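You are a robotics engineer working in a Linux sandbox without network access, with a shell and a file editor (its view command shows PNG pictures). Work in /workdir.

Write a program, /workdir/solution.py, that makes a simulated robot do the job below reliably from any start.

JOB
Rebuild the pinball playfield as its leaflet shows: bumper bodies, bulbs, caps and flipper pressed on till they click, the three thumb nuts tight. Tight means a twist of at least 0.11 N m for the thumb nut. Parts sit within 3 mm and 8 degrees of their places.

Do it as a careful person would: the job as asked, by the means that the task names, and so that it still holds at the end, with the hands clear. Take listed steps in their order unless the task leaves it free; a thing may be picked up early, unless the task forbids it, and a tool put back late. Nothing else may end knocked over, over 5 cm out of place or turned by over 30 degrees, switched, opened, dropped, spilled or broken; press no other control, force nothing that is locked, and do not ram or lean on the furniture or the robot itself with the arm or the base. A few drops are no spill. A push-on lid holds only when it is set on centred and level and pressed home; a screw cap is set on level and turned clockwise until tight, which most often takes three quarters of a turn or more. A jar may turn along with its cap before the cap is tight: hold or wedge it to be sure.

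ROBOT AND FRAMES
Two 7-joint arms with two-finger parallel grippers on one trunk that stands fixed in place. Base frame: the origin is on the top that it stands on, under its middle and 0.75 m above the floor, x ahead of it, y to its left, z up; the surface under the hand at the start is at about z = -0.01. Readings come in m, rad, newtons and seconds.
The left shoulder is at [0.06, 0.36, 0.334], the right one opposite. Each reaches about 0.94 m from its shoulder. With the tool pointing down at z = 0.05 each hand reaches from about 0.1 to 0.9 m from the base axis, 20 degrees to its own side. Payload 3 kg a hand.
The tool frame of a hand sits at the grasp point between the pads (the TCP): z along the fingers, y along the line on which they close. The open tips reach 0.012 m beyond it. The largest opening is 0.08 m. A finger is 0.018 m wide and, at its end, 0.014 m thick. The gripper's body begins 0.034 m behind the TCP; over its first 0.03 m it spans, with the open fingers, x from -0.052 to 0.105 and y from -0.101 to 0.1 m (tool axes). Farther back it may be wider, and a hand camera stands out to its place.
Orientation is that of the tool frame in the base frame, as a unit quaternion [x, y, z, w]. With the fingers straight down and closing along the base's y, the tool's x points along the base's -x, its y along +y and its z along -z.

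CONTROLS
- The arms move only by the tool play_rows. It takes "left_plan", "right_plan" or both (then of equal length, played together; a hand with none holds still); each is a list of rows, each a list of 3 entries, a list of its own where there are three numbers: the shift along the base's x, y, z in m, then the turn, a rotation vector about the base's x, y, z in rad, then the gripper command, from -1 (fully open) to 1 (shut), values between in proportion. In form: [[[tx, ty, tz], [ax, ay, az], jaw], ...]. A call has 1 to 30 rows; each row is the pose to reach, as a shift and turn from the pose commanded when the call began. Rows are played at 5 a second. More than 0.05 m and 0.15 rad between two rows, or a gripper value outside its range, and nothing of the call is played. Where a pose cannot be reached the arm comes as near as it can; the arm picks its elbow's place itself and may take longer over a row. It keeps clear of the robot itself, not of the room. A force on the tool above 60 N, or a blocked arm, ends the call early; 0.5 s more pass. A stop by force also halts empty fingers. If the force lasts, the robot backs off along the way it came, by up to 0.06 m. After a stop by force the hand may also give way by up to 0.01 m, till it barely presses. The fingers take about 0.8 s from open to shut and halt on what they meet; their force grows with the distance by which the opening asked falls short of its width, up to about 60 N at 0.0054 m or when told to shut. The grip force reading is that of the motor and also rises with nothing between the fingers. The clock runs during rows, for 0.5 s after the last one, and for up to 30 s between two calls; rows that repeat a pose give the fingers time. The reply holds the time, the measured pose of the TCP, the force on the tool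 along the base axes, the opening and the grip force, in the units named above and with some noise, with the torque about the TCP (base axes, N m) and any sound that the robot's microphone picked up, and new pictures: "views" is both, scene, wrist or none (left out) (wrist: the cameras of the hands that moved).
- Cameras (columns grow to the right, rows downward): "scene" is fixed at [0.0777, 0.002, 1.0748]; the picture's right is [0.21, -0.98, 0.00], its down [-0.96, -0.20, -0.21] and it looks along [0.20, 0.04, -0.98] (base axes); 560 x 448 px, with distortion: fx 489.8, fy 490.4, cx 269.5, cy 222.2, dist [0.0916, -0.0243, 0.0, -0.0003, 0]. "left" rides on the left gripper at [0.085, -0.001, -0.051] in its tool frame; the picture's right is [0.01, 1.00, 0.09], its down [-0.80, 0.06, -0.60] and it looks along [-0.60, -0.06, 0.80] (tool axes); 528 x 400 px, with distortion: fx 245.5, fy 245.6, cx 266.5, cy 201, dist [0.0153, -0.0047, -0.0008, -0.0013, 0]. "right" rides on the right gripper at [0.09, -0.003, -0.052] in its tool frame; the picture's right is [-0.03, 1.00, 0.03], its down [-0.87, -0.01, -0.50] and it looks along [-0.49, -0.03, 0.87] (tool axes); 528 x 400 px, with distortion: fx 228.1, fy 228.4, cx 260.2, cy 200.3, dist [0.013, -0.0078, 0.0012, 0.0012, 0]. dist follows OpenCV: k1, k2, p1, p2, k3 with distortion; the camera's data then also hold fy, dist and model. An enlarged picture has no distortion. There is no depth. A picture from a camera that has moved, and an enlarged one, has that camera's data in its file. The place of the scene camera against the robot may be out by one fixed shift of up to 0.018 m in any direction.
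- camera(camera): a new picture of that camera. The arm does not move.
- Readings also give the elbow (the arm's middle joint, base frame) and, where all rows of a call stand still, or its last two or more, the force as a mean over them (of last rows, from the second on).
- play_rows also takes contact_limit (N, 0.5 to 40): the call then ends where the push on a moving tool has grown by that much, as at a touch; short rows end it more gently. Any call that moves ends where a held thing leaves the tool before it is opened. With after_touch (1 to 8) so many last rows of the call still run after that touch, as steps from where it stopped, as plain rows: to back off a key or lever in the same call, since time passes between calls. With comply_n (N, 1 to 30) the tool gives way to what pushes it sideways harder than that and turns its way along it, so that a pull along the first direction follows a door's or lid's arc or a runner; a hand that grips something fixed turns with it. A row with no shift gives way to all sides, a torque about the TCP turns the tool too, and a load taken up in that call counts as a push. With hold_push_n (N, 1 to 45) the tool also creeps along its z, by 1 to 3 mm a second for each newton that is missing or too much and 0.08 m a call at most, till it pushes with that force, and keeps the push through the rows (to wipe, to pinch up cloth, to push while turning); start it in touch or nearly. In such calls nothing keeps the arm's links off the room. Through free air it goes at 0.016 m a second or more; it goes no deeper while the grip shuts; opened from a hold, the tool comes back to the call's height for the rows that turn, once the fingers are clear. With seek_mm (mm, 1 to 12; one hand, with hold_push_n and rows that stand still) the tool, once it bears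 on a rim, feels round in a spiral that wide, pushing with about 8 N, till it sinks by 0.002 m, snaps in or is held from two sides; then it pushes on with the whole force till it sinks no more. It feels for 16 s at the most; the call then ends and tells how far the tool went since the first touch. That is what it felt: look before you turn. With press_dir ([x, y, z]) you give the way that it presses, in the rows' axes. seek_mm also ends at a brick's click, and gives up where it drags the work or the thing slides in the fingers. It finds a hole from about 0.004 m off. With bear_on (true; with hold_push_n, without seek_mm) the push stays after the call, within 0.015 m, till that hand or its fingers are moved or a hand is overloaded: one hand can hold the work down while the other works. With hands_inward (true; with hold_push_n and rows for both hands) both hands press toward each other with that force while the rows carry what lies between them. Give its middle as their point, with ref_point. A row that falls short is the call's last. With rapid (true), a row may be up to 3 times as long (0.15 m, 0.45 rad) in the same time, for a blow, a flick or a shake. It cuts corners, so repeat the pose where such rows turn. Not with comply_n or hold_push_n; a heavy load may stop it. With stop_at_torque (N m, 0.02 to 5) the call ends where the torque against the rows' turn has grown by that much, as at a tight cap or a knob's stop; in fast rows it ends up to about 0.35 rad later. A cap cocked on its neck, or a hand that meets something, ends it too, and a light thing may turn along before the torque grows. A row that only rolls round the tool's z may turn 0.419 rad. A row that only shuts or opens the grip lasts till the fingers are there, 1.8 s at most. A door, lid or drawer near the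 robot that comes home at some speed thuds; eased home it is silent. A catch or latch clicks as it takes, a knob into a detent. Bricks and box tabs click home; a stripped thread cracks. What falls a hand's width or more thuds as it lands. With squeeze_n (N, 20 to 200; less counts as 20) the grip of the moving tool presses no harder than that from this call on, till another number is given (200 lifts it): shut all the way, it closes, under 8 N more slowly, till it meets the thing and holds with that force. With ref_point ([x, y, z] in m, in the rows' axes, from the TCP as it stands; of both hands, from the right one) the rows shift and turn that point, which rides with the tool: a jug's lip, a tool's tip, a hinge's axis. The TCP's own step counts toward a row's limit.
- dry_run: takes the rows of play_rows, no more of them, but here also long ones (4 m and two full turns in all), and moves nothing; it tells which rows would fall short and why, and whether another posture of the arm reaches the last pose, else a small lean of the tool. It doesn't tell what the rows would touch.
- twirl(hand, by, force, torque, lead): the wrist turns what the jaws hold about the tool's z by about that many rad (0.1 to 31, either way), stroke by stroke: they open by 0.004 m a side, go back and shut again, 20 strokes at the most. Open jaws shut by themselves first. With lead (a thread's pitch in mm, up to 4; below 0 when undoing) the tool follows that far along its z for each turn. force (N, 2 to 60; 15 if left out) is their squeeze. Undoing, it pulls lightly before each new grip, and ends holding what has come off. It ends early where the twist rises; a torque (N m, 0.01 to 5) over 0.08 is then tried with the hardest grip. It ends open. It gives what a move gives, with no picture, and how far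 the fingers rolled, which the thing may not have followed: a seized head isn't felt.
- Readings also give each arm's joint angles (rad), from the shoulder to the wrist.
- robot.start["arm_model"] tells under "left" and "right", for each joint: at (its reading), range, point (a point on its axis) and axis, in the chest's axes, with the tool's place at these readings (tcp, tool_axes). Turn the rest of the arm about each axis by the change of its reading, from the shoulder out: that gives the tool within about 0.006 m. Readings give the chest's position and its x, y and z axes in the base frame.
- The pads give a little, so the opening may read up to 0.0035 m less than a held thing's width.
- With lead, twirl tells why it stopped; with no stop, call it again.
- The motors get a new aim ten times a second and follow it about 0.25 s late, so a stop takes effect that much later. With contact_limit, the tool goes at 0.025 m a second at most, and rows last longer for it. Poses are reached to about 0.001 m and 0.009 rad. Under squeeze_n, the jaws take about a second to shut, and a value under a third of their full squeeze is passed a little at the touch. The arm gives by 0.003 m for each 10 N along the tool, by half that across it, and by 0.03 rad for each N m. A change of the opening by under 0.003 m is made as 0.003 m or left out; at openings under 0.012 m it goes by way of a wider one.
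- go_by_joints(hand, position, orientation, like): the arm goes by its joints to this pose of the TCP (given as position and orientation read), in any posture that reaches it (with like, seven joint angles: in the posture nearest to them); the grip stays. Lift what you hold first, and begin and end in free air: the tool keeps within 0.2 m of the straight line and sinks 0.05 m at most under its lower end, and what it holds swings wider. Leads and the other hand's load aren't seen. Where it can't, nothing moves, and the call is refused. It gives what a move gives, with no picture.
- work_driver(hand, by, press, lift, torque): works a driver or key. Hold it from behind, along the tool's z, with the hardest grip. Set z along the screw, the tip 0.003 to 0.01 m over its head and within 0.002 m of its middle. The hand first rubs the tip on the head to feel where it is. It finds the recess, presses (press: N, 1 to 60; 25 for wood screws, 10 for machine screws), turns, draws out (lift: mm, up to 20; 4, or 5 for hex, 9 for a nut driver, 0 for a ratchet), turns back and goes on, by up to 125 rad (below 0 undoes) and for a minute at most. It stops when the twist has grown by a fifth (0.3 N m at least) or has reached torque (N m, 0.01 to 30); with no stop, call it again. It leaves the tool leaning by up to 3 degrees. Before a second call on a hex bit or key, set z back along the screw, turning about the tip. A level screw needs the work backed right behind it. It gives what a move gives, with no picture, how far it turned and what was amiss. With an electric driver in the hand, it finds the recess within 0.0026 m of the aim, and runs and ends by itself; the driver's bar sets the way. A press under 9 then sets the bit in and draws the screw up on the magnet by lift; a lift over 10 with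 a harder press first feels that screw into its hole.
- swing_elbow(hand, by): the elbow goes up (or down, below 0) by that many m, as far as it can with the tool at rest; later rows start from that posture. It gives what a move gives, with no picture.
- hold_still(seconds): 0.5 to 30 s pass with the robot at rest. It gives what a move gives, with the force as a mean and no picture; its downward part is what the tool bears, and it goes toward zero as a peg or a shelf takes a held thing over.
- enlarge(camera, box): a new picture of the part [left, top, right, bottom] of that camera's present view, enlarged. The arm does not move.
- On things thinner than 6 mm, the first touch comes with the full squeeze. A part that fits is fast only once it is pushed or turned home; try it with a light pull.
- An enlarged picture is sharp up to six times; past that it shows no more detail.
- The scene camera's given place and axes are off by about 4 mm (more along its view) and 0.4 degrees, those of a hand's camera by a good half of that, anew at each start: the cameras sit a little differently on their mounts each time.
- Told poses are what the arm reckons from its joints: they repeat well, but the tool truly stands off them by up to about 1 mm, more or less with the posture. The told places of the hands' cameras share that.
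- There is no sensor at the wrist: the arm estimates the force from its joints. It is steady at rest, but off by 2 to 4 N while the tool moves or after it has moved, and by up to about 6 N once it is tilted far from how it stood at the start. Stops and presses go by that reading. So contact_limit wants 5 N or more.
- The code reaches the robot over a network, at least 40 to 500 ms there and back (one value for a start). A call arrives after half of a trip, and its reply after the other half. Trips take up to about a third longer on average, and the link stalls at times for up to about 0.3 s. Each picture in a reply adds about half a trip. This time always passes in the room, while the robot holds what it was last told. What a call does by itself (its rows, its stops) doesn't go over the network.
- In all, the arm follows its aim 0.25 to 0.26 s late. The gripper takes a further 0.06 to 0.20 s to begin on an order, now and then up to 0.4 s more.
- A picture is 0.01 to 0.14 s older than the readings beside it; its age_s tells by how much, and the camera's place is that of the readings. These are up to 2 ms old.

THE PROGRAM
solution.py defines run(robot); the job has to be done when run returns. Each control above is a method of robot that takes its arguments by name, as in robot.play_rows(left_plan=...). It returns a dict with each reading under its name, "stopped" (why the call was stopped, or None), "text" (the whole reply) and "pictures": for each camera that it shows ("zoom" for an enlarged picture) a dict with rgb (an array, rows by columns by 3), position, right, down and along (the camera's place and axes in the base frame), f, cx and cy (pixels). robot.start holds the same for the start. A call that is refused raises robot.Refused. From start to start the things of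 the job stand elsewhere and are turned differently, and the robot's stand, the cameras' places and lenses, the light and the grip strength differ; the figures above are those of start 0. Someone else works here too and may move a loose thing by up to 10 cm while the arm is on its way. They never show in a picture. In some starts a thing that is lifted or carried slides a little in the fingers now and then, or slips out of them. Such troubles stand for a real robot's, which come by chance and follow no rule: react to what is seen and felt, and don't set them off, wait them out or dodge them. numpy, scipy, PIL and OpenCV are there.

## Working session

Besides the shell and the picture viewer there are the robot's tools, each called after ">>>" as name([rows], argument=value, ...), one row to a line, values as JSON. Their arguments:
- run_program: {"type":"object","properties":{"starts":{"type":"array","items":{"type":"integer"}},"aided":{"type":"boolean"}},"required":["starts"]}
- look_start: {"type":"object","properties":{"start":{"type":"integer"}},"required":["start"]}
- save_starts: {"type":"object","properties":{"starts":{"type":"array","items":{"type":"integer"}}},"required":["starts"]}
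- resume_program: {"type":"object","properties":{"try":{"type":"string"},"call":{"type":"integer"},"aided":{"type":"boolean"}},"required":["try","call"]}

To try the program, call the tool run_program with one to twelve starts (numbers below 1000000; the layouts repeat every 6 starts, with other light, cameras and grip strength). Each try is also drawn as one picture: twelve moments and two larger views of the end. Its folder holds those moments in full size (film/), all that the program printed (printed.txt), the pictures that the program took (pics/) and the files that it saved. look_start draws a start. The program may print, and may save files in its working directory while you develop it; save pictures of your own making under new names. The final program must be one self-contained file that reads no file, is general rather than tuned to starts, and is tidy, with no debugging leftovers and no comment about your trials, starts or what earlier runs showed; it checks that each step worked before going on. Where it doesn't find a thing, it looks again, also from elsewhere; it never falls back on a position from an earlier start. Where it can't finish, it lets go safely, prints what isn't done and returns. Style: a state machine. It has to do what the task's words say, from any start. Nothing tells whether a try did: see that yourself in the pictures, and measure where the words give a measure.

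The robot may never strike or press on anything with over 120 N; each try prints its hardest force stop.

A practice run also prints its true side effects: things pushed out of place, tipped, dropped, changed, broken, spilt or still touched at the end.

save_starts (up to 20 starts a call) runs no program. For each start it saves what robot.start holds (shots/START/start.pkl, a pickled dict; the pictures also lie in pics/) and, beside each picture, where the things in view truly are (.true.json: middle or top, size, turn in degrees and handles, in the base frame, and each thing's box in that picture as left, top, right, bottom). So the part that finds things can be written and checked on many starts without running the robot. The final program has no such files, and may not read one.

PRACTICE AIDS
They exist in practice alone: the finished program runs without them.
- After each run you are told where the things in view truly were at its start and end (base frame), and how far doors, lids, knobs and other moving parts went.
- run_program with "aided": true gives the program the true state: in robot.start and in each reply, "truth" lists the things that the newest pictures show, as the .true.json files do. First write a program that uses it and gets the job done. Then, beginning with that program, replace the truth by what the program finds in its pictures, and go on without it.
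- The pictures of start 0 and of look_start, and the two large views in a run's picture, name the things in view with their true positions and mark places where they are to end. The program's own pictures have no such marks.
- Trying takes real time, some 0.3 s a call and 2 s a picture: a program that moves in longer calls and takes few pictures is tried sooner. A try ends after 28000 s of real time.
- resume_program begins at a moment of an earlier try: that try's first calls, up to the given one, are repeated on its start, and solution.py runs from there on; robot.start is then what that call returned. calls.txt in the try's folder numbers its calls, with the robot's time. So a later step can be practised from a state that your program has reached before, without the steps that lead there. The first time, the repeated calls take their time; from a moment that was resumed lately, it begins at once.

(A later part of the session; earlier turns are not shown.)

View /tmp/v.png

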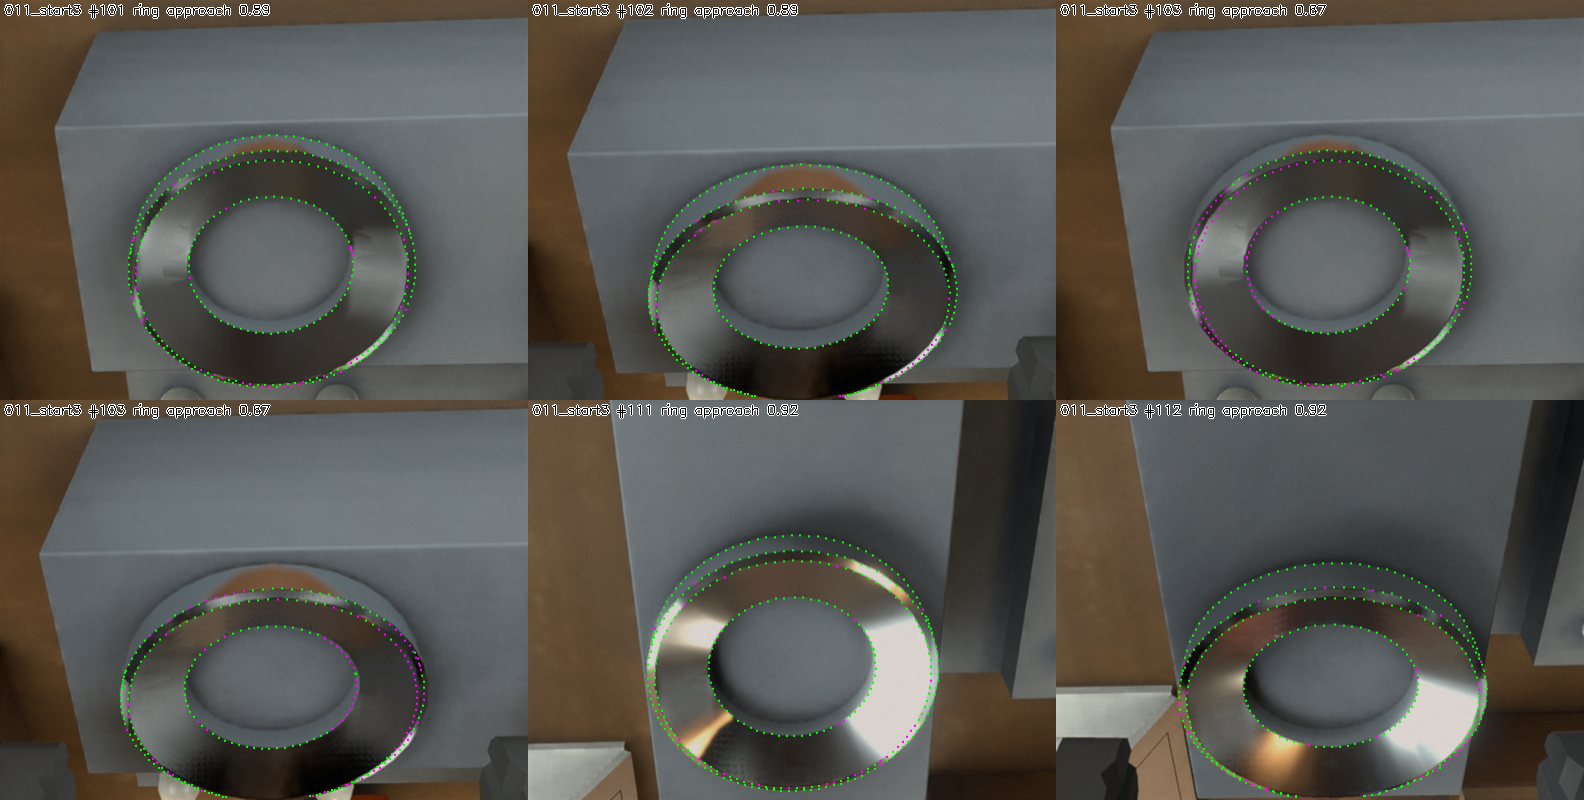

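```bash
cd /workdir && wc -l src/* && cat src/0_head.py src/a_geom.py src/b_kit.py
```

```text
    7 src/0_head.py
  153 src/a_geom.py
  142 src/b_kit.py
  177 src/c_vision.py
  180 src/d_arm.py
  110 src/e_scene.py
  132 src/f_plan.py
  492 src/g_job.py
  101 src/z_debug.py
 1494 total
"""Rebuild the pinball playfield in the order of its leaflet.

The hand cameras find the playfield, are calibrated on its print, and then find the parts by fitting their
shapes to the edges in the pictures. A state machine takes each part through plan, approach, grip, carry,
align, insert, press or tighten, release and verify. Lengths are in millimetres and angles in degrees,
unless a name or comment says otherwise.
"""
import itertools
from dataclasses import dataclass, field

import cv2
import numpy as np
from scipy.optimize import least_squares
from scipy.spatial import ConvexHull
from scipy.spatial.transform import Rotation

inv = np.linalg.inv
norm = np.linalg.norm


# ---------------------------------------------------------------------------
# Poses: 4 x 4 matrices, in millimetres and degrees
# ---------------------------------------------------------------------------

def pose(x=0.0, y=0.0, z=0.0, yaw=0.0, pitch=0.0, roll=0.0):
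    """A shift, then turns about z, the new y and the new x."""
    out = np.eye(4)
    out[:3, :3] = Rotation.from_euler("ZYX", [yaw, pitch, roll], degrees=True).as_matrix()
    out[:3, 3] = x, y, z
    return out


def twist(six, about=(0.0, 0.0, 0.0)):
    """The motion by a shift and a rotation vector (rad) round a point."""
    out = np.eye(4)
    out[:3, :3] = Rotation.from_rotvec(six[3:]).as_matrix()
    out[:3, 3] = np.add(six[:3], about) - out[:3, :3] @ about
    return out


def apply(frame, points):
    return np.asarray(points, float) @ frame[:3, :3].T + frame[:3, 3]


def turn_between(a, b):
    """The rotation vector (rad) that turns pose a into pose b."""
    return Rotation.from_matrix(b[:3, :3] @ a[:3, :3].T).as_rotvec()


def yaw_of(frame):
    return np.degrees(np.arctan2(frame[1, 0], frame[0, 0]))


def lean_of(frame):
    """The angle between a pose's z and the vertical."""
    return np.degrees(np.arccos(np.clip(frame[2, 2], -1, 1)))


def wrap(angle, period=360.0):
    return (angle + period / 2) % period - period / 2


def unit(vectors):
    return vectors / np.maximum(norm(vectors, axis=-1, keepdims=True), 1e-9)


# ---------------------------------------------------------------------------
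# Shapes
# ---------------------------------------------------------------------------

def polygon(corners, z):
    return np.array([(x, y, z) for x, y in corners], float)


def circle(r, z, x=0.0, y=0.0, sides=36):
    a = np.arange(sides) * 2 * np.pi / sides
    return polygon(zip(x + r * np.cos(a), y + r * np.sin(a)), z)


def rect(w, d, z, x=0.0, y=0.0):
    return polygon([(x + i * w / 2, y + j * d / 2) for i, j in ((-1, -1), (1, -1), (1, 1), (-1, 1))], z)


def lathe(*profile, at=(0.0, 0.0)):
    """A solid is a stack of rings; this one is turned from (radius, height) pairs."""
    return [circle(r, z, *at) for r, z in profile]


def block(w, d, bottom, top, at=(0.0, 0.0)):
    return [rect(w, d, bottom, *at), rect(w, d, top, *at)]


def mark(line, normal=(0, 0, 1), closed=True):
    """A line printed on a face."""
    return (np.vstack([line, line[:1]]) if closed else line), normal


class Shape:
    """Solids and printed marks, sampled into the edges that a camera can see."""

    def __init__(self, solids, marks=(), scale=1.0):
        self.solids = [np.array(s) * scale for s in solids]
        self.corners = np.vstack([s.reshape(-1, 3) for s in self.solids])
        low, high = self.corners.min(0), self.corners.max(0)
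        self.centre, self.radius, self.top = (low + high) / 2, (high - low).max() / 2, high[2]
        self.hulls = [np.unique(ConvexHull(s.reshape(-1, 3)).equations.round(3), axis=0) for s in self.solids]
        edges, triangles = [], []
        for rings in self.solids:
            ends = np.repeat(rings[[0, -1]].mean(1, keepdims=True), rings.shape[1], 1)
            a = np.concatenate([ends[:1], rings, ends[1:]])
            b = np.roll(a, -1, 1)
            n = unit(np.cross(b[1:] - a[:-1], a[1:] - b[:-1]))
            edges += [np.stack([a[1:-1], b[1:-1], n[:-1], n[1:]], 2),
                      np.stack([a[1:-2], a[2:-1], n[1:-1], np.roll(n[1:-1], 1, 1)], 2)]
            triangles += [np.stack([a[1:-1], b[1:-1], b[2:]], 2), np.stack([a[:-2], b[1:-1], a[1:-1]], 2)]
        self.triangles = np.vstack([t.reshape(-1, 3, 3) for t in triangles])
        edges = [e.reshape(-1, 4, 3) for e in edges]
        sharp = [(e[:, 2] * e[:, 3]).sum(1) < 0.85 for e in edges]
        for line, normal in marks:
            n = np.tile(normal, (len(line) - 1, 1))
            edges.append(np.stack([line[:-1] * scale, line[1:] * scale, n, n], 1))
            sharp.append(np.ones(len(n), bool))
        a, b, left, right = np.vstack(edges).transpose(1, 0, 2)
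        lengths = norm(b - a, axis=1)
        ends = np.cumsum(lengths)
        along = np.arange(0, ends[-1], self.radius ** 0.5 / 3.5)[1:]
        i = np.searchsorted(ends, along)
        self.points = b[i] + (a - b)[i] * ((ends[i] - along) / lengths[i])[:, None]
        self.tangents, self.sides, self.sharp = unit(b - a)[i], (left[i], right[i]), np.concatenate(sharp)[i]

    def visible(self, frame, eye, blockers=()):
        """Which edge points show from the eye; blockers are (shape, pose) pairs."""
        local = apply(inv(frame), eye)
        sight = unit(local - self.points)
        left, right = ((n * sight).sum(1) for n in self.sides)
        i = np.flatnonzero((left * right < 0) | (self.sharp & (np.maximum(left, right) > 0.1)))
        a, b, c = (self.triangles - local).transpose(1, 0, 2)
        volume = (a * np.cross(b, c)).sum(1)
        front = volume < -1e-3
        rays = self.points[i] + 0.05 * (self.sides[0][i] + self.sides[1][i]) - local
        u, v, w = (rays @ (np.cross(p, q)[front] / volume[front, None]).T for p, q in ((b, c), (c, a), (a, b)))
        i = i[~((u >= 0) & (v >= 0) & (w >= 0) & (u + v + w > 1 + 0.5 / norm(local))).any(1)]
        return i[~hidden(apply(frame, self.points[i]), eye, blockers)]


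def hidden(points, eye, blockers):
    """Which of the points lie behind one of the blockers, as seen from the eye."""
    out = np.zeros(len(points), bool)
    for shape, frame in blockers:
        local = apply(inv(frame), eye)
        rays = apply(inv(frame), points) - local
        near = np.flatnonzero(norm(np.cross(unit(rays), shape.centre - local), axis=1) < 1.8 * shape.radius)
        for planes in shape.hulls if len(near) else ():
            rate = rays[near] @ planes[:, :3].T + 1e-9
            cut = (0.4 - planes[:, :3] @ local - planes[:, 3]) / rate
            enter, leave = np.where(rate < 0, cut, 0).max(1), np.where(rate > 0, cut, 1).min(1)
            out[near] |= np.maximum(enter, 0) < np.minimum(leave, 1)
    return out


# ---------------------------------------------------------------------------
# The kit at its nominal size; the true size is measured at each start.
# Playfield frame: from the middle of its top, x to the right, y toward the bumpers.
# ---------------------------------------------------------------------------

BOARD_HEIGHT = 40
BUMPERS = {"red": (-75, 42), "blue": (17, 52)}
STUDS = ((107, 12), (107, -52), (70, -72))
SLOT, SHAFT, FLIPPER_YAW = (95, 70), (26, -56), 200


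def bat(grow, z, at=(0, 0)):
    """The flipper's outline round its pivot."""
    a = np.arccos(5.5 / 46)
    ends = ((46, 5.5 + grow, np.linspace(-a, a, 9)), (0, 11 + grow, np.linspace(a, 2 * np.pi - a, 15)))
    line = polygon([(x + r * np.cos(t), r * np.sin(t)) for x, r, arc in ends for t in arc], z)
    return apply(pose(*at, yaw=FLIPPER_YAW), line)


def wave(level, height, length, crest, spans):
    lines = [np.arange(*span, 2.0) for span in spans]
    return [mark(np.c_[x, level + height * np.cos(2 * np.pi * (x - crest) / length), 0 * x], closed=False)
            for x in lines]


def playfield():
    solids = [block(270, 200, -12, 0), block(8.1, 8.1, 0, 11.8, SHAFT) + [rect(5.7, 5.7, 13, *SHAFT)]]
    lines = [rect(36.4, 18.5, 0, *SLOT), rect(16.8, 6.55, 0, *SLOT), bat(2.25, 0, SHAFT), bat(4, 0, SHAFT)]
    for x, y in BUMPERS.values():
        solids += [block(16.9, 12.3, 0, 11.3, (x, y)), lathe((6, 11.3), (6, 47), (5, 48), at=(x, y))]
        lines += [circle(r, 0, x + 0.1, y - 0.15, 72) for r in (41.2, 37.9, 26.15)]
        lines += [circle(3, 0, x - 21.5, y), circle(3, 0, x + 21.5, y), circle(3.2, 48, x, y)]
    for at in STUDS:
        solids.append(lathe((2.3, 0), (2.3, 26), (2.7, 27.5), (2.7, 35), (1.9, 36), at=at))
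        lines.append(circle(9.15, 0, *at))
    lines += [circle(r, 0, x, -52) for x in (-111.85, -83.9, -55.95) for r in (11.5, 10.15)]
    waves = (wave(0.05, 5.95, 89.92, 22.5, [(-134, -84), (-60, 99)])
             + wave(-31.93, 4.98, 67.46, 23.62, [(-50, 134)])
             + wave(-71.79, 3.97, 53.98, -51.24, [(-134, -30), (20, 60), (80, 134)]))
    return solids, [mark(line) for line in lines] + waves


TRAY = [block(170, 60, 0, 56, (0, 75)), block(170, 32, 0, 18), block(170, 40, 0, 5.5, (0, 30)),
        block(59.5, 7.7, 0, 9.7, (-30, -65)), block(59.5, 7.7, 0, 9.7, (-30, -115)),
        block(7.7, 100, 0, 3.7, (-18, -64))]
TRAY_SLOTS = {"ring": ((-45, 75, 56), (45, 75, 56)), "bulb": ((-70, 0, 18), (-25, 0, 18)), "target": ((45, 0, 18),)}
LEAFLET = [[rect(400, 2, z, 0, 0.57 * z) for z in np.linspace(0, 248, 63)]]


@dataclass
class Grip:
    at: tuple           # the point between the finger tips
    width: float
    across: tuple       # the directions along which the fingers may close


@dataclass
class Kind:
    solids: list
    grips: list
    period: int         # the turn after which the part fits its seat again
    entry: float        # how far above its seat the part first meets what guides it
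    clicks: bool = False
    marks: list = field(default_factory=list)


ROUND = 15
ANY_WAY = tuple(range(0, 180, ROUND))
UNDER = (0, 0, -1)
SHIELD = ((-28.1, -52.9), (-2.8, -52.9), (28.9, -33.9), (28.9, 53), (9.9, 53), (-28.1, -19.9))
SHIELD_AT = (88, -30)
BOLT = ((15.9, 33.1), (-7.5, -6.3), (0.8, -4), (-2.4, -31), (12.3, 4.5), (4.1, 2.2))

KINDS = {
    "skirt": Kind(
        [lathe((28.9, 0), (28.9, 3.4)), lathe((14.83, 3.4), (14.83, 13.5))],
        [Grip((0, 0, 6), 30, ANY_WAY)], 180, 48,
        marks=[mark(rect(17.8, 13.2, 13.5)), mark(rect(17.8, 13.2, 0), UNDER)]
        + [mark(circle(3.25, z, x), (0, 0, up)) for x in (-21.5, 21.5) for z, up in ((3.4, 1), (0, -1))]),
    "ring": Kind(
        [lathe((16.45, 0), (26.5, 0), (28, 1.5), (28, 7.8), (26.5, 8.7), (16.45, 4), (16.45, 0.1))]
        + [lathe((1, -51.6), (2.3, -49.3), (2.3, 0), at=(x, 0)) for x in (-21.5, 21.5)],
        [Grip((0, 0, 0.5), 56, ANY_WAY)], 180, 31),
    "body": Kind(
        [lathe((14.9, 0), (14.9, 22.5)),
         lathe((14.9, 22.5), (24, 29), (24, 37.8), (23, 38.85), (21.45, 38.85), (21.45, 31), (6.43, 29))],
        [Grip((0, 0, 28), 48, ANY_WAY)], ROUND, 34, clicks=True,
        marks=[mark(circle(6.43, 29)), mark(circle(6.43, 0), UNDER)]),
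    "bulb": Kind(
        [lathe((2.9, -7), (2.9, 0)), lathe((6, 0), (6, 11.5), (4.5, 15.05), (2.5, 16.9), (0.1, 18))],
        [Grip((0, 0, 7), 12, ANY_WAY)], ROUND, 7, clicks=True),
    "cap": Kind(
        [lathe((21, 20), (25, 0), (28, 0), (28, 17.85), (25.5, 23.1))],
        [Grip((0, 0, 7), 56, ANY_WAY)], ROUND, 6, clicks=True,
        marks=[mark(circle(22.25, 23.1)), mark(circle(6, 23.1))]),
    "target": Kind(
        [block(27.6, 9.8, 0, 31.3), block(16.6, 6.1, -11.6, 0)],
        [Grip((0, 0, 23), 10, (90,)), Grip((0, 0, 23), 28, (0,))], 180, 11.6,
        marks=[mark(apply(pose(0, 4.95 * side, 15.6, roll=90), circle(r, 0)), (0, side, 0))
               for r in (11.95, 8.5, 4.55) for side in (-1, 1)]),
    "flipper": Kind(
        [[bat(grow, z) for grow, z in ((0.3, 0), (0.3, 13.7), (0.45, 13.71), (0.45, 19), (0.3, 19.01), (0.3, 21.3))]],
        [Grip((-19, -6.9, 8), 63.5, (20,)), Grip((-2, -0.7, 8), 23, (110,))], 360, 13, clicks=True,
        marks=[mark(rect(8.6, 8.6, 0), UNDER)]),
    "post": Kind(
        [lathe((8, 0), (8, 3.1), (6.4, 13.85), (8.36, 16.9), (6.56, 18.5), (8, 24.2), (8, 26))],
        [Grip((0, 0, 13), 16, ANY_WAY)], ROUND, 36,
        marks=[mark(circle(2.8, 26)), mark(circle(3.5, 0), UNDER)]),
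    "shield": Kind(
        [[polygon(SHIELD, 0), polygon(SHIELD, 3.7)]],
        [Grip((0.5, -27, 0.6), 57, (0,)), Grip((3.7, -20.8, 0.6), 57, (152.5,))], 360, 10,
        marks=[mark(polygon(BOLT, 3.8))] + [mark(circle(3.16, z, *np.subtract(at, SHIELD_AT)), (0, 0, up))
                                          for at in STUDS for z, up in ((3.7, 1), (0, -1))]),
    "nut": Kind(
        [lathe((7.2, 0), (8.85, 1.6), (8.85, 11), (6.85, 13.1))],
        [Grip((0, 0, 3), 18, ANY_WAY)], ROUND, 7,
        marks=[mark(circle(2.76, 13.1)), mark(circle(2.76, 0), UNDER)]),
}


@dataclass
class Step:
    name: str
    colour: str
    seat: tuple         # where the part belongs on the playfield

    def __str__(self):
        return f"{self.colour} {self.name} at {self.seat[:2]}"


LEAFLET_STEPS = (
    [Step("skirt", "yellow", (*at, 0)) for at in BUMPERS.values()]
    + [Step("ring", "chrome", (*at, 25)) for at in BUMPERS.values()]
    + [Step("body", colour, (*at, 14)) for colour, at in BUMPERS.items()]
    + [Step("bulb", "white", (*at, 48)) for at in BUMPERS.values()]
    + [Step("cap", colour, (*at, 48)) for colour, at in BUMPERS.items()]
    + [Step("target", "purple", (*SLOT, 0)), Step("flipper", "white", (*SHAFT, 1))]
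    + [Step("post", "green", (*at, 0)) for at in STUDS]
    + [Step("shield", "orange", (*SHIELD_AT, 26))]
    + [Step("nut", "brass", (*at, 30)) for at in STUDS])
```

```bash
cd /workdir && cat src/c_vision.py src/d_arm.py
```

```text
# ---------------------------------------------------------------------------
# Vision: shapes are fitted to the edges in the pictures
# ---------------------------------------------------------------------------

def gradient_tensor(rgb, blur):
    """Per pixel gx*gx, 2*gx*gy and gy*gy over the colours, in units of the grain."""
    image = cv2.GaussianBlur(rgb.astype(np.float32), (0, 0), blur)
    gx, gy = (cv2.Scharr(image, -1, *order) / 32 for order in ((1, 0), (0, 1)))
    tensor = np.dstack([(gx * gx).sum(2), 2 * (gx * gy).sum(2), (gy * gy).sum(2)])
    return tensor / np.clip(9 * np.percentile(tensor[..., 0] + tensor[..., 2], 30), 2.0, 30.0)


class View:
    """A picture without distortion, and the pose of its camera."""

    def __init__(self, picture, camera):
        self.picture, self.camera, self.eye = picture, camera, camera[:3, 3]
        self.rgb, self.f = picture["rgb"], picture["f"]
        self.middle = np.array([picture["cx"], picture["cy"]])
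        self.size = np.array(self.rgb.shape[1::-1])
        self.tensor = gradient_tensor(self.rgb, 0.9)

    def project(self, points):
        local = apply(inv(self.camera), points)
        return self.middle + self.f * local[..., :2] / np.maximum(local[..., 2:], 1.0)

    def shows(self, pixels, border=3):
        return ((pixels > border) & (pixels < self.size - 1 - border)).all(-1)

    def pixels_per_mm(self, point):
        return self.f / max(apply(inv(self.camera), point)[2], 30.0)

    def on_level(self, pixels, z):
        """Where the rays through the pixels meet the height z."""
        flat = (np.asarray(pixels) - self.middle) / self.f
        rays = flat @ self.camera[:3, :2].T + self.camera[:3, 2]
        return self.eye + rays * (z - self.eye[2]) / np.minimum(rays[..., 2:], -0.05)

    def outline(self, shape, frame, blockers=()):
        """A shape's visible edge points, their pixels and the edges' normals in the picture."""
        i = shape.visible(frame, self.eye, blockers)
        points = apply(frame, shape.points[i])
        pixels = self.project(points)
        along = self.project(points + shape.tangents[i] @ frame[:3, :3].T) - pixels
        keep = self.shows(pixels) & (norm(along, axis=1) > 0.25 * self.f / norm(points - self.eye, axis=1))
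        return points[keep], pixels[keep], unit(along[keep, ::-1] * (1, -1))

    def nearest_edges(self, pixels, normals, reach):
        """How far along each normal the likeliest edge lies (NaN where there is none)."""
        steps = np.arange(-reach - 0.5, reach + 0.75, 0.5)
        at = (pixels[:, None] + steps[:, None] * normals[:, None]).astype(np.float32)
        tensor = cv2.remap(self.tensor, at, None, cv2.INTER_CUBIC)
        x, y = normals.T
        across = (tensor * np.stack([x * x, x * y, y * y], 1)[:, None]).sum(2)
        g = np.sqrt(np.maximum(across, 0))
        aligned = (across > 0.8 * (tensor[..., 0] + tensor[..., 2])) & (g > 1)
        peak = aligned[:, 1:-1] & (g[:, 1:-1] >= g[:, :-2]) & (g[:, 1:-1] > g[:, 2:])
        score = peak * g[:, 1:-1] ** 0.4 * np.exp(-1.5 * (steps[1:-1] / reach) ** 2)
        best, rows = score.argmax(1) + 1, np.arange(len(pixels))
        a, b, c = g[rows, best - 1], g[rows, best], g[rows, best + 1]
        offsets = steps[best] + 0.25 * (a - c) / np.minimum(a - 2 * b + c, -1e-6)
        return np.where(peak.any(1), offsets, np.nan)


@dataclass
class Fit:
    pose: np.ndarray
    support: float = 0.0    # the share of the shape's visible edges that the pictures bear out


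def fit_shape(shape, views, start, spread, reach=1.5, blockers=(), prior=None, least=0.0):
    """Refine a pose. Spread: how far (3 x mm, 3 x degrees) it is likely to lie from the prior.

    If less than the share `least` of the shape is in sight, that counts against the fit.
    """
    prior = start if prior is None else prior
    doubt_of_size = 0.05 / shape.radius
    stiffness = 1 / np.r_[spread[:3], np.radians(spread[3:]), doubt_of_size] ** 2
    frame = start
    for share in (1, 1, 0.7, 0.5, 0.35, 0.25, 0.2):
        centre = apply(frame, shape.centre)
        slopes, gaps, widths = [], [], []
        for view in views:
            points, pixels, normals = view.outline(shape, frame, blockers)
            if len(points) < 8:
                continue
            zoom = view.pixels_per_mm(points.mean(0))
            window, noise = max(2.5, share * reach * zoom), np.hypot(0.4, 0.07 * zoom)
            local = apply(inv(view.camera), points)
            slope = np.c_[normals, -(normals * local[:, :2]).sum(1) / local[:, 2]] * view.f / local[:, 2:]
            slope, lever = slope @ view.camera[:3, :3].T, points - centre
            slopes.append(np.c_[slope, np.cross(lever, slope), (lever * slope).sum(1)] / noise)
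            gaps.append(view.nearest_edges(pixels, normals, window) / noise)
            widths.append(np.full(len(points), max(1.0, window / 4 / noise)))
        if not gaps:
            return Fit(frame)
        found = np.isfinite(np.concatenate(gaps))
        slopes, gaps, widths = (np.concatenate(x)[found] for x in (slopes, gaps, widths))
        pull = np.r_[apply(prior, shape.centre) - centre, turn_between(frame, prior), 0]
        step = np.zeros(7)
        for soft in (3, 2, 1, 1, 1):
            weights = 20 * len(views) / len(found) / (1 + ((gaps - slopes @ step) / widths / soft) ** 2)
            step = np.linalg.solve((slopes.T * weights) @ slopes + np.diag(stiffness),
                                   slopes.T @ (weights * gaps) + stiffness * pull)
        frame = twist(step[:6], centre) @ frame
    unblocked = sum(len(shape.visible(frame, view.eye)) for view in views)
    return Fit(frame, (abs(gaps - slopes @ step) < 2.5).sum() / max(len(found), least * unblocked))


def search_shape(shape, view, guesses, reach, blockers=(), keep=4):
    """Slide each guessed pose over the picture, by up to reach mm; return those that match best."""
    zoom = view.pixels_per_mm(apply(guesses[0], shape.centre))
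    shrink = min(1.0, 28 / (shape.radius * zoom))
    small = cv2.resize(view.rgb, None, fx=shrink, fy=shrink, interpolation=cv2.INTER_AREA)
    tensor = gradient_tensor(small, 0.6)
    energy = tensor[..., 0] + tensor[..., 2] + 1e-6
    span = int(reach * zoom * shrink) + 1
    maps = []
    for a in np.arange(12) * np.pi / 12:
        across = tensor @ np.float32([np.cos(a) ** 2, np.cos(a) * np.sin(a), np.sin(a) ** 2])
        match = ((across / energy) ** 4 - 0.27) * energy / (energy + 3)
        maps.append(np.pad(cv2.GaussianBlur(match, (0, 0), 0.6), span + 1))
    windows = np.lib.stride_tricks.sliding_window_view(np.array(maps), (2 * span + 1,) * 2, (1, 2))
    ranked = []
    for guess in guesses:
        _, pixels, normals = view.outline(shape, guess, blockers)
        if len(pixels) < 20:
            continue
        cols, rows = np.round((pixels + 0.5) * shrink + 0.5).astype(int).T
        bins = np.round(np.arctan2(normals[:, 1], normals[:, 0]) * 12 / np.pi).astype(int) % 12
        score = windows[bins, rows, cols].sum(0) / (len(pixels) + 40)
        centre = apply(guess, shape.centre)
        for _ in range(1 if len(guesses) > keep else keep):
            _, best, _, where = cv2.minMaxLoc(score)
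            cv2.circle(score, where, 3, -1.0, -1)
            moved = view.on_level(view.project(centre) + (np.array(where) - span) / shrink, centre[2])
            ranked.append((best, pose(*(moved - centre)) @ guess))
    return [frame for _, frame in sorted(ranked, key=lambda r: -r[0])[:keep]]


# middle hue, hue tolerance, least saturation
HUES = {"yellow": (56, 14, 0.3), "red": (0, 22, 0.55), "blue": (220, 25, 0.35), "purple": (275, 30, 0.3),
        "green": (140, 40, 0.35), "orange": (20, 18, 0.45), "brass": (40, 25, 0.5)}


def colour_mask(rgb, colour):
    hue, saturation, value = cv2.split(cv2.cvtColor(rgb.astype(np.float32) / 255, cv2.COLOR_RGB2HSV))
    if colour in HUES:
        middle, tolerance, least = HUES[colour]
        return (abs(wrap(hue - middle)) < tolerance) & (saturation > least) & (value > 0.08)
    return (saturation < 0.3) & (value > (0.6 if colour == "white" else 0.1))


def colour_share(view, shape, frame, colour):
    """How much of a shape's silhouette has this colour."""
    inside = np.zeros(view.rgb.shape[:2], np.uint8)
    cv2.fillConvexPoly(inside, cv2.convexHull(view.project(apply(frame, shape.corners)).astype(np.int32)), 1)
    return (colour_mask(view.rgb, colour) & (inside > 0)).sum() / max(inside.sum(), 1)


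def colour_blobs(view, colour, radius):
    """The pixels at which this colour stands out from the table in a patch of about this radius."""
    rgb = cv2.GaussianBlur(view.rgb, (0, 0), 1.0)
    table = cv2.resize(cv2.medianBlur(np.ascontiguousarray(rgb[::4, ::4]), 41), tuple(view.size))
    mask = colour_mask(rgb, colour) & (norm(rgb.astype(np.float32) - table, axis=2) > 28)
    mask = mask.astype(np.float32)
    score = cv2.GaussianBlur(mask, (0, 0), 0.6 * radius) - cv2.GaussianBlur(mask, (0, 0), 1.8 * radius)
    blobs = []
    while len(blobs) < 40:
        _, best, _, where = cv2.minMaxLoc(score)
        if best < 0.08:
            break
        blobs.append(where)
        cv2.circle(score, where, int(1.7 * radius), 0.0, -1)
    return blobs


# ---------------------------------------------------------------------------
# An arm with its gripper and camera
# ---------------------------------------------------------------------------

DOWN = pose(pitch=180)
TIP = 12                # from the TCP to the finger tips
FINGER = Shape([[rect(17.6, 14.5, z, 0, 7.25) for z in (-4, 11.5)],
                [rect(26, 10, -40, 0, 32.5), rect(17.6, 6.5, -4, 0, 11.25)]])


class Trouble(Exception):
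    """A step did not work."""


class Slipped(Trouble):
    """The part is no longer between the fingers."""


def box_points(x, y, z, spacing):
    axes = [np.linspace(*span, int(np.ceil((span[1] - span[0]) / spacing)) + 1) for span in (x, y, z)]
    grid = np.stack(np.meshgrid(*axes, indexing="ij"), -1)
    shell = np.ones(grid.shape[:3], bool)
    shell[1:-1, 1:-1, :-1] = False
    return grid[shell]


def camera_pose(picture):
    out = pose(*(1000 * np.asarray(picture["position"])))
    axes = np.array([picture["right"], picture["down"], picture["along"]]).T
    out[:3, :3] = Rotation.from_matrix(axes).as_matrix()
    return out


def line(start, goal, stride=45.0):
    """The poses of a straight move, close enough together to be played as rows."""
    six = np.r_[goal[:3, 3] - start[:3, 3], turn_between(start, goal)]
    n = int(max(norm(six[:3]) / stride, norm(six[3:]) / 0.13)) + 1
    return [twist(six * (i + 1) / n, start[:3, 3]) @ start for i in range(n)]


class Arm:
    def __init__(self, robot, name):
        self.robot, self.name = robot, name
        self.side = 1 if name == "left" else -1
        start = robot.start
        joint = np.asarray(start["arm_model"][name]["point"][0])
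        self.shoulder = 1000 * (start["chest position"] + joint @ np.asarray(start["chest axes"]))
        self.clicks = 0
        self._read(start)
        self.jaw = 1 - self.width / 40
        self.lens = start["pictures"].get(name) or robot.camera(camera=name)["pictures"][name]
        self.mount = inv(self.tool) @ camera_pose(self.lens)
        self.correction = np.eye(4)
        x, y, z = self.mount[:3, 3]
        self.finger_points = np.vstack([box_points((-9, 9), (0, 14.5), (-4, TIP), 3),
                                        box_points((-11, 11), (8, 23), (-17, -10), 4),
                                        box_points((-13, 13), (15, 34), (-34, -23), 4)])
        self.body_points = np.vstack([box_points((-22, 22), (-101, 101), (-48, -34), 5),
                                      box_points((-32, 32), (-103, 103), (-105, -48), 7),
                                      box_points((-52, -30), (-25, 25), (-85, -42), 5),
                                      box_points((x - 18, x + 21), (y - 18, y + 18), (z - 30, z + 10), 5),
                                      box_points((30, x - 18), (-10, 10), (-95, -58), 7),
                                      box_points((-50, 50), (-50, 50), (-260, -105), 14)])

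    # Readings and calls

    def _read(self, reply):
        self.reply = reply
        self.tool = pose(*(1000 * np.asarray(reply[f"{self.name}_position"])))
        self.tool[:3, :3] = Rotation.from_quat(reply[f"{self.name}_orientation"]).as_matrix()
        self.force = np.asarray(reply[f"{self.name}_force"])
        self.width = 1000 * reply[f"{self.name}_grip_width"]
        self.joints = np.asarray(reply[f"{self.name}_joint angles"])
        self.stopped = reply["stopped"]
        self.clicks += any(sound in str(reply.get("heard")) for sound in ("snap", "click"))

    def call(self, control, **arguments):
        try:
            self._read(getattr(self.robot, control)(**arguments))
        except self.robot.Refused as refusal:
            raise Trouble(f"{control} was refused: {refusal}") from refusal

    def _rows(self, start, path):
        rows, last = [], np.zeros(3)
        for frame in path:
            turn = turn_between(start, frame)
            last = min((turn, turn - 2 * np.pi * unit(turn)), key=lambda way: norm(way - last))
            rows.append([((frame[:3, 3] - start[:3, 3]) / 1000).tolist(), last.tolist(), float(self.jaw)])
        return {f"{self.name}_plan": rows}

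    def play(self, path, **options):
        """Follow the poses; tells whether the hand got to the end without a stop."""
        start = self.tool
        for i in range(0, len(path), 30):
            self.call("play_rows", **self._rows(start, path[i:i + 30]), **options)
            if self.stopped:
                return False
            start = path[min(i + 29, len(path) - 1)]
        return True

    def move(self, goal, stride=45.0, **options):
        return self.play(line(self.tool, goal, stride), **options)

    def rise(self, height, stride=45.0):
        return self.move(pose(z=height) @ self.tool, stride)

    def stay(self, rows, **options):
        return self.play([self.tool] * rows, **options)

    def set_opening(self, width):
        """The fingers go to this opening during the next rows."""
        self.jaw = float(np.clip(1 - width / 40, -1, 1))

    def can_follow(self, path):
        try:
            return "every row is in reach" in self.robot.dry_run(**self._rows(self.tool, path))["text"]
        except self.robot.Refused:
            return False

    # Camera

    def look(self, point, half):
        """An enlarged view that shows half mm to each side of a point."""
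        local = apply(inv(self.tool @ self.mount), point)
        size, f = np.array(self.lens["rgb"].shape[1::-1]), self.lens["f"] / max(local[2], 20.0)
        reach = size * np.clip(f * half / size[1], 1 / 12, 1 / 2)
        middle = np.clip((self.lens["cx"], self.lens["cy"]) + f * local[:2], reach, size - reach)
        box = [int(round(edge)) for edge in (*(middle - reach), *(middle + reach))]
        picture = self.robot.enlarge(camera=self.name, box=box)["pictures"]["zoom"]
        return View(picture, camera_pose(picture) @ self.correction)

    def aimed(self, point, distance, roll, tilt):
        """The tool pose that has a point in the clear part of the picture; roll is from mid-range."""
        sight = self.mount[:3, :3] @ unit(np.array([0.0, -0.3, 1.0]))
        tool = pose(*point)
        for _ in range(3):
            turned = pose(*point, yaw=self.easy_yaw(tool) + self.side * roll) @ DOWN @ pose(pitch=tilt)
            tool = turned @ pose(*(-distance * sight - self.mount[:3, 3]))
        return tool

    def fingers(self):
        return [(FINGER, self.tool @ pose(yaw=yaw) @ pose(y=self.width / 2)) for yaw in (0, 180)]

    # Reach

    def bearing(self, tool):
        x, y = tool[:2, 3] - self.shoulder[:2]
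        return np.degrees(np.arctan2(y, x))

    def easy_yaw(self, tool):
        """The yaw that leaves the last joint in the middle of its range at this place."""
        return self.bearing(tool) - 45 * self.side

    def to_polar(self, tool):
        """Distance and bearing from the shoulder, height, roll from mid-range, and the tool's lean."""
        lean = unit(np.cross((0, 0, -1), tool[:3, 2])) * np.arccos(np.clip(-tool[2, 2], -1, 1))
        upright = twist(np.r_[0, 0, 0, -lean]) @ tool @ DOWN
        return np.r_[norm(tool[:2, 3] - self.shoulder[:2]), self.bearing(tool), tool[2, 3],
                     wrap(yaw_of(upright) - self.easy_yaw(tool)), lean]

    def from_polar(self, polar):
        distance, bearing, z, roll = polar[:4]
        place = pose(*apply(pose(*self.shoulder[:2], yaw=bearing), (distance, 0, z)))
        return place @ twist(np.r_[0, 0, 0, polar[4:]]) @ pose(yaw=self.easy_yaw(place) + roll) @ DOWN

    def arc(self, start, goal, n):
        """Poses that swing round the shoulder and keep the last joint within its range."""
        return [self.from_polar(p) for p in np.linspace(self.to_polar(start), self.to_polar(goal), n + 1)[1:]]

    def strain(self, tool):
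        """A cost that grows toward the limits of the arm's reach and is infinite beyond them."""
        axis = tool[:3, 2]
        out = np.r_[tool[:2, 3] - 207 * axis[:2] - self.shoulder[:2], 0]
        wrist = tool[:3, 3] - 207 * axis - 88 * unit(out - axis * (out @ axis))
        span, roll = norm(wrist - self.shoulder), abs(self.to_polar(tool)[3])
        if not 222 < span < 705 or roll > 155:
            return np.inf
        return max(0, 280 - span) / 15 + max(0, span - 630) / 20 + max(0, roll - 125) / 12 + roll / 400
```

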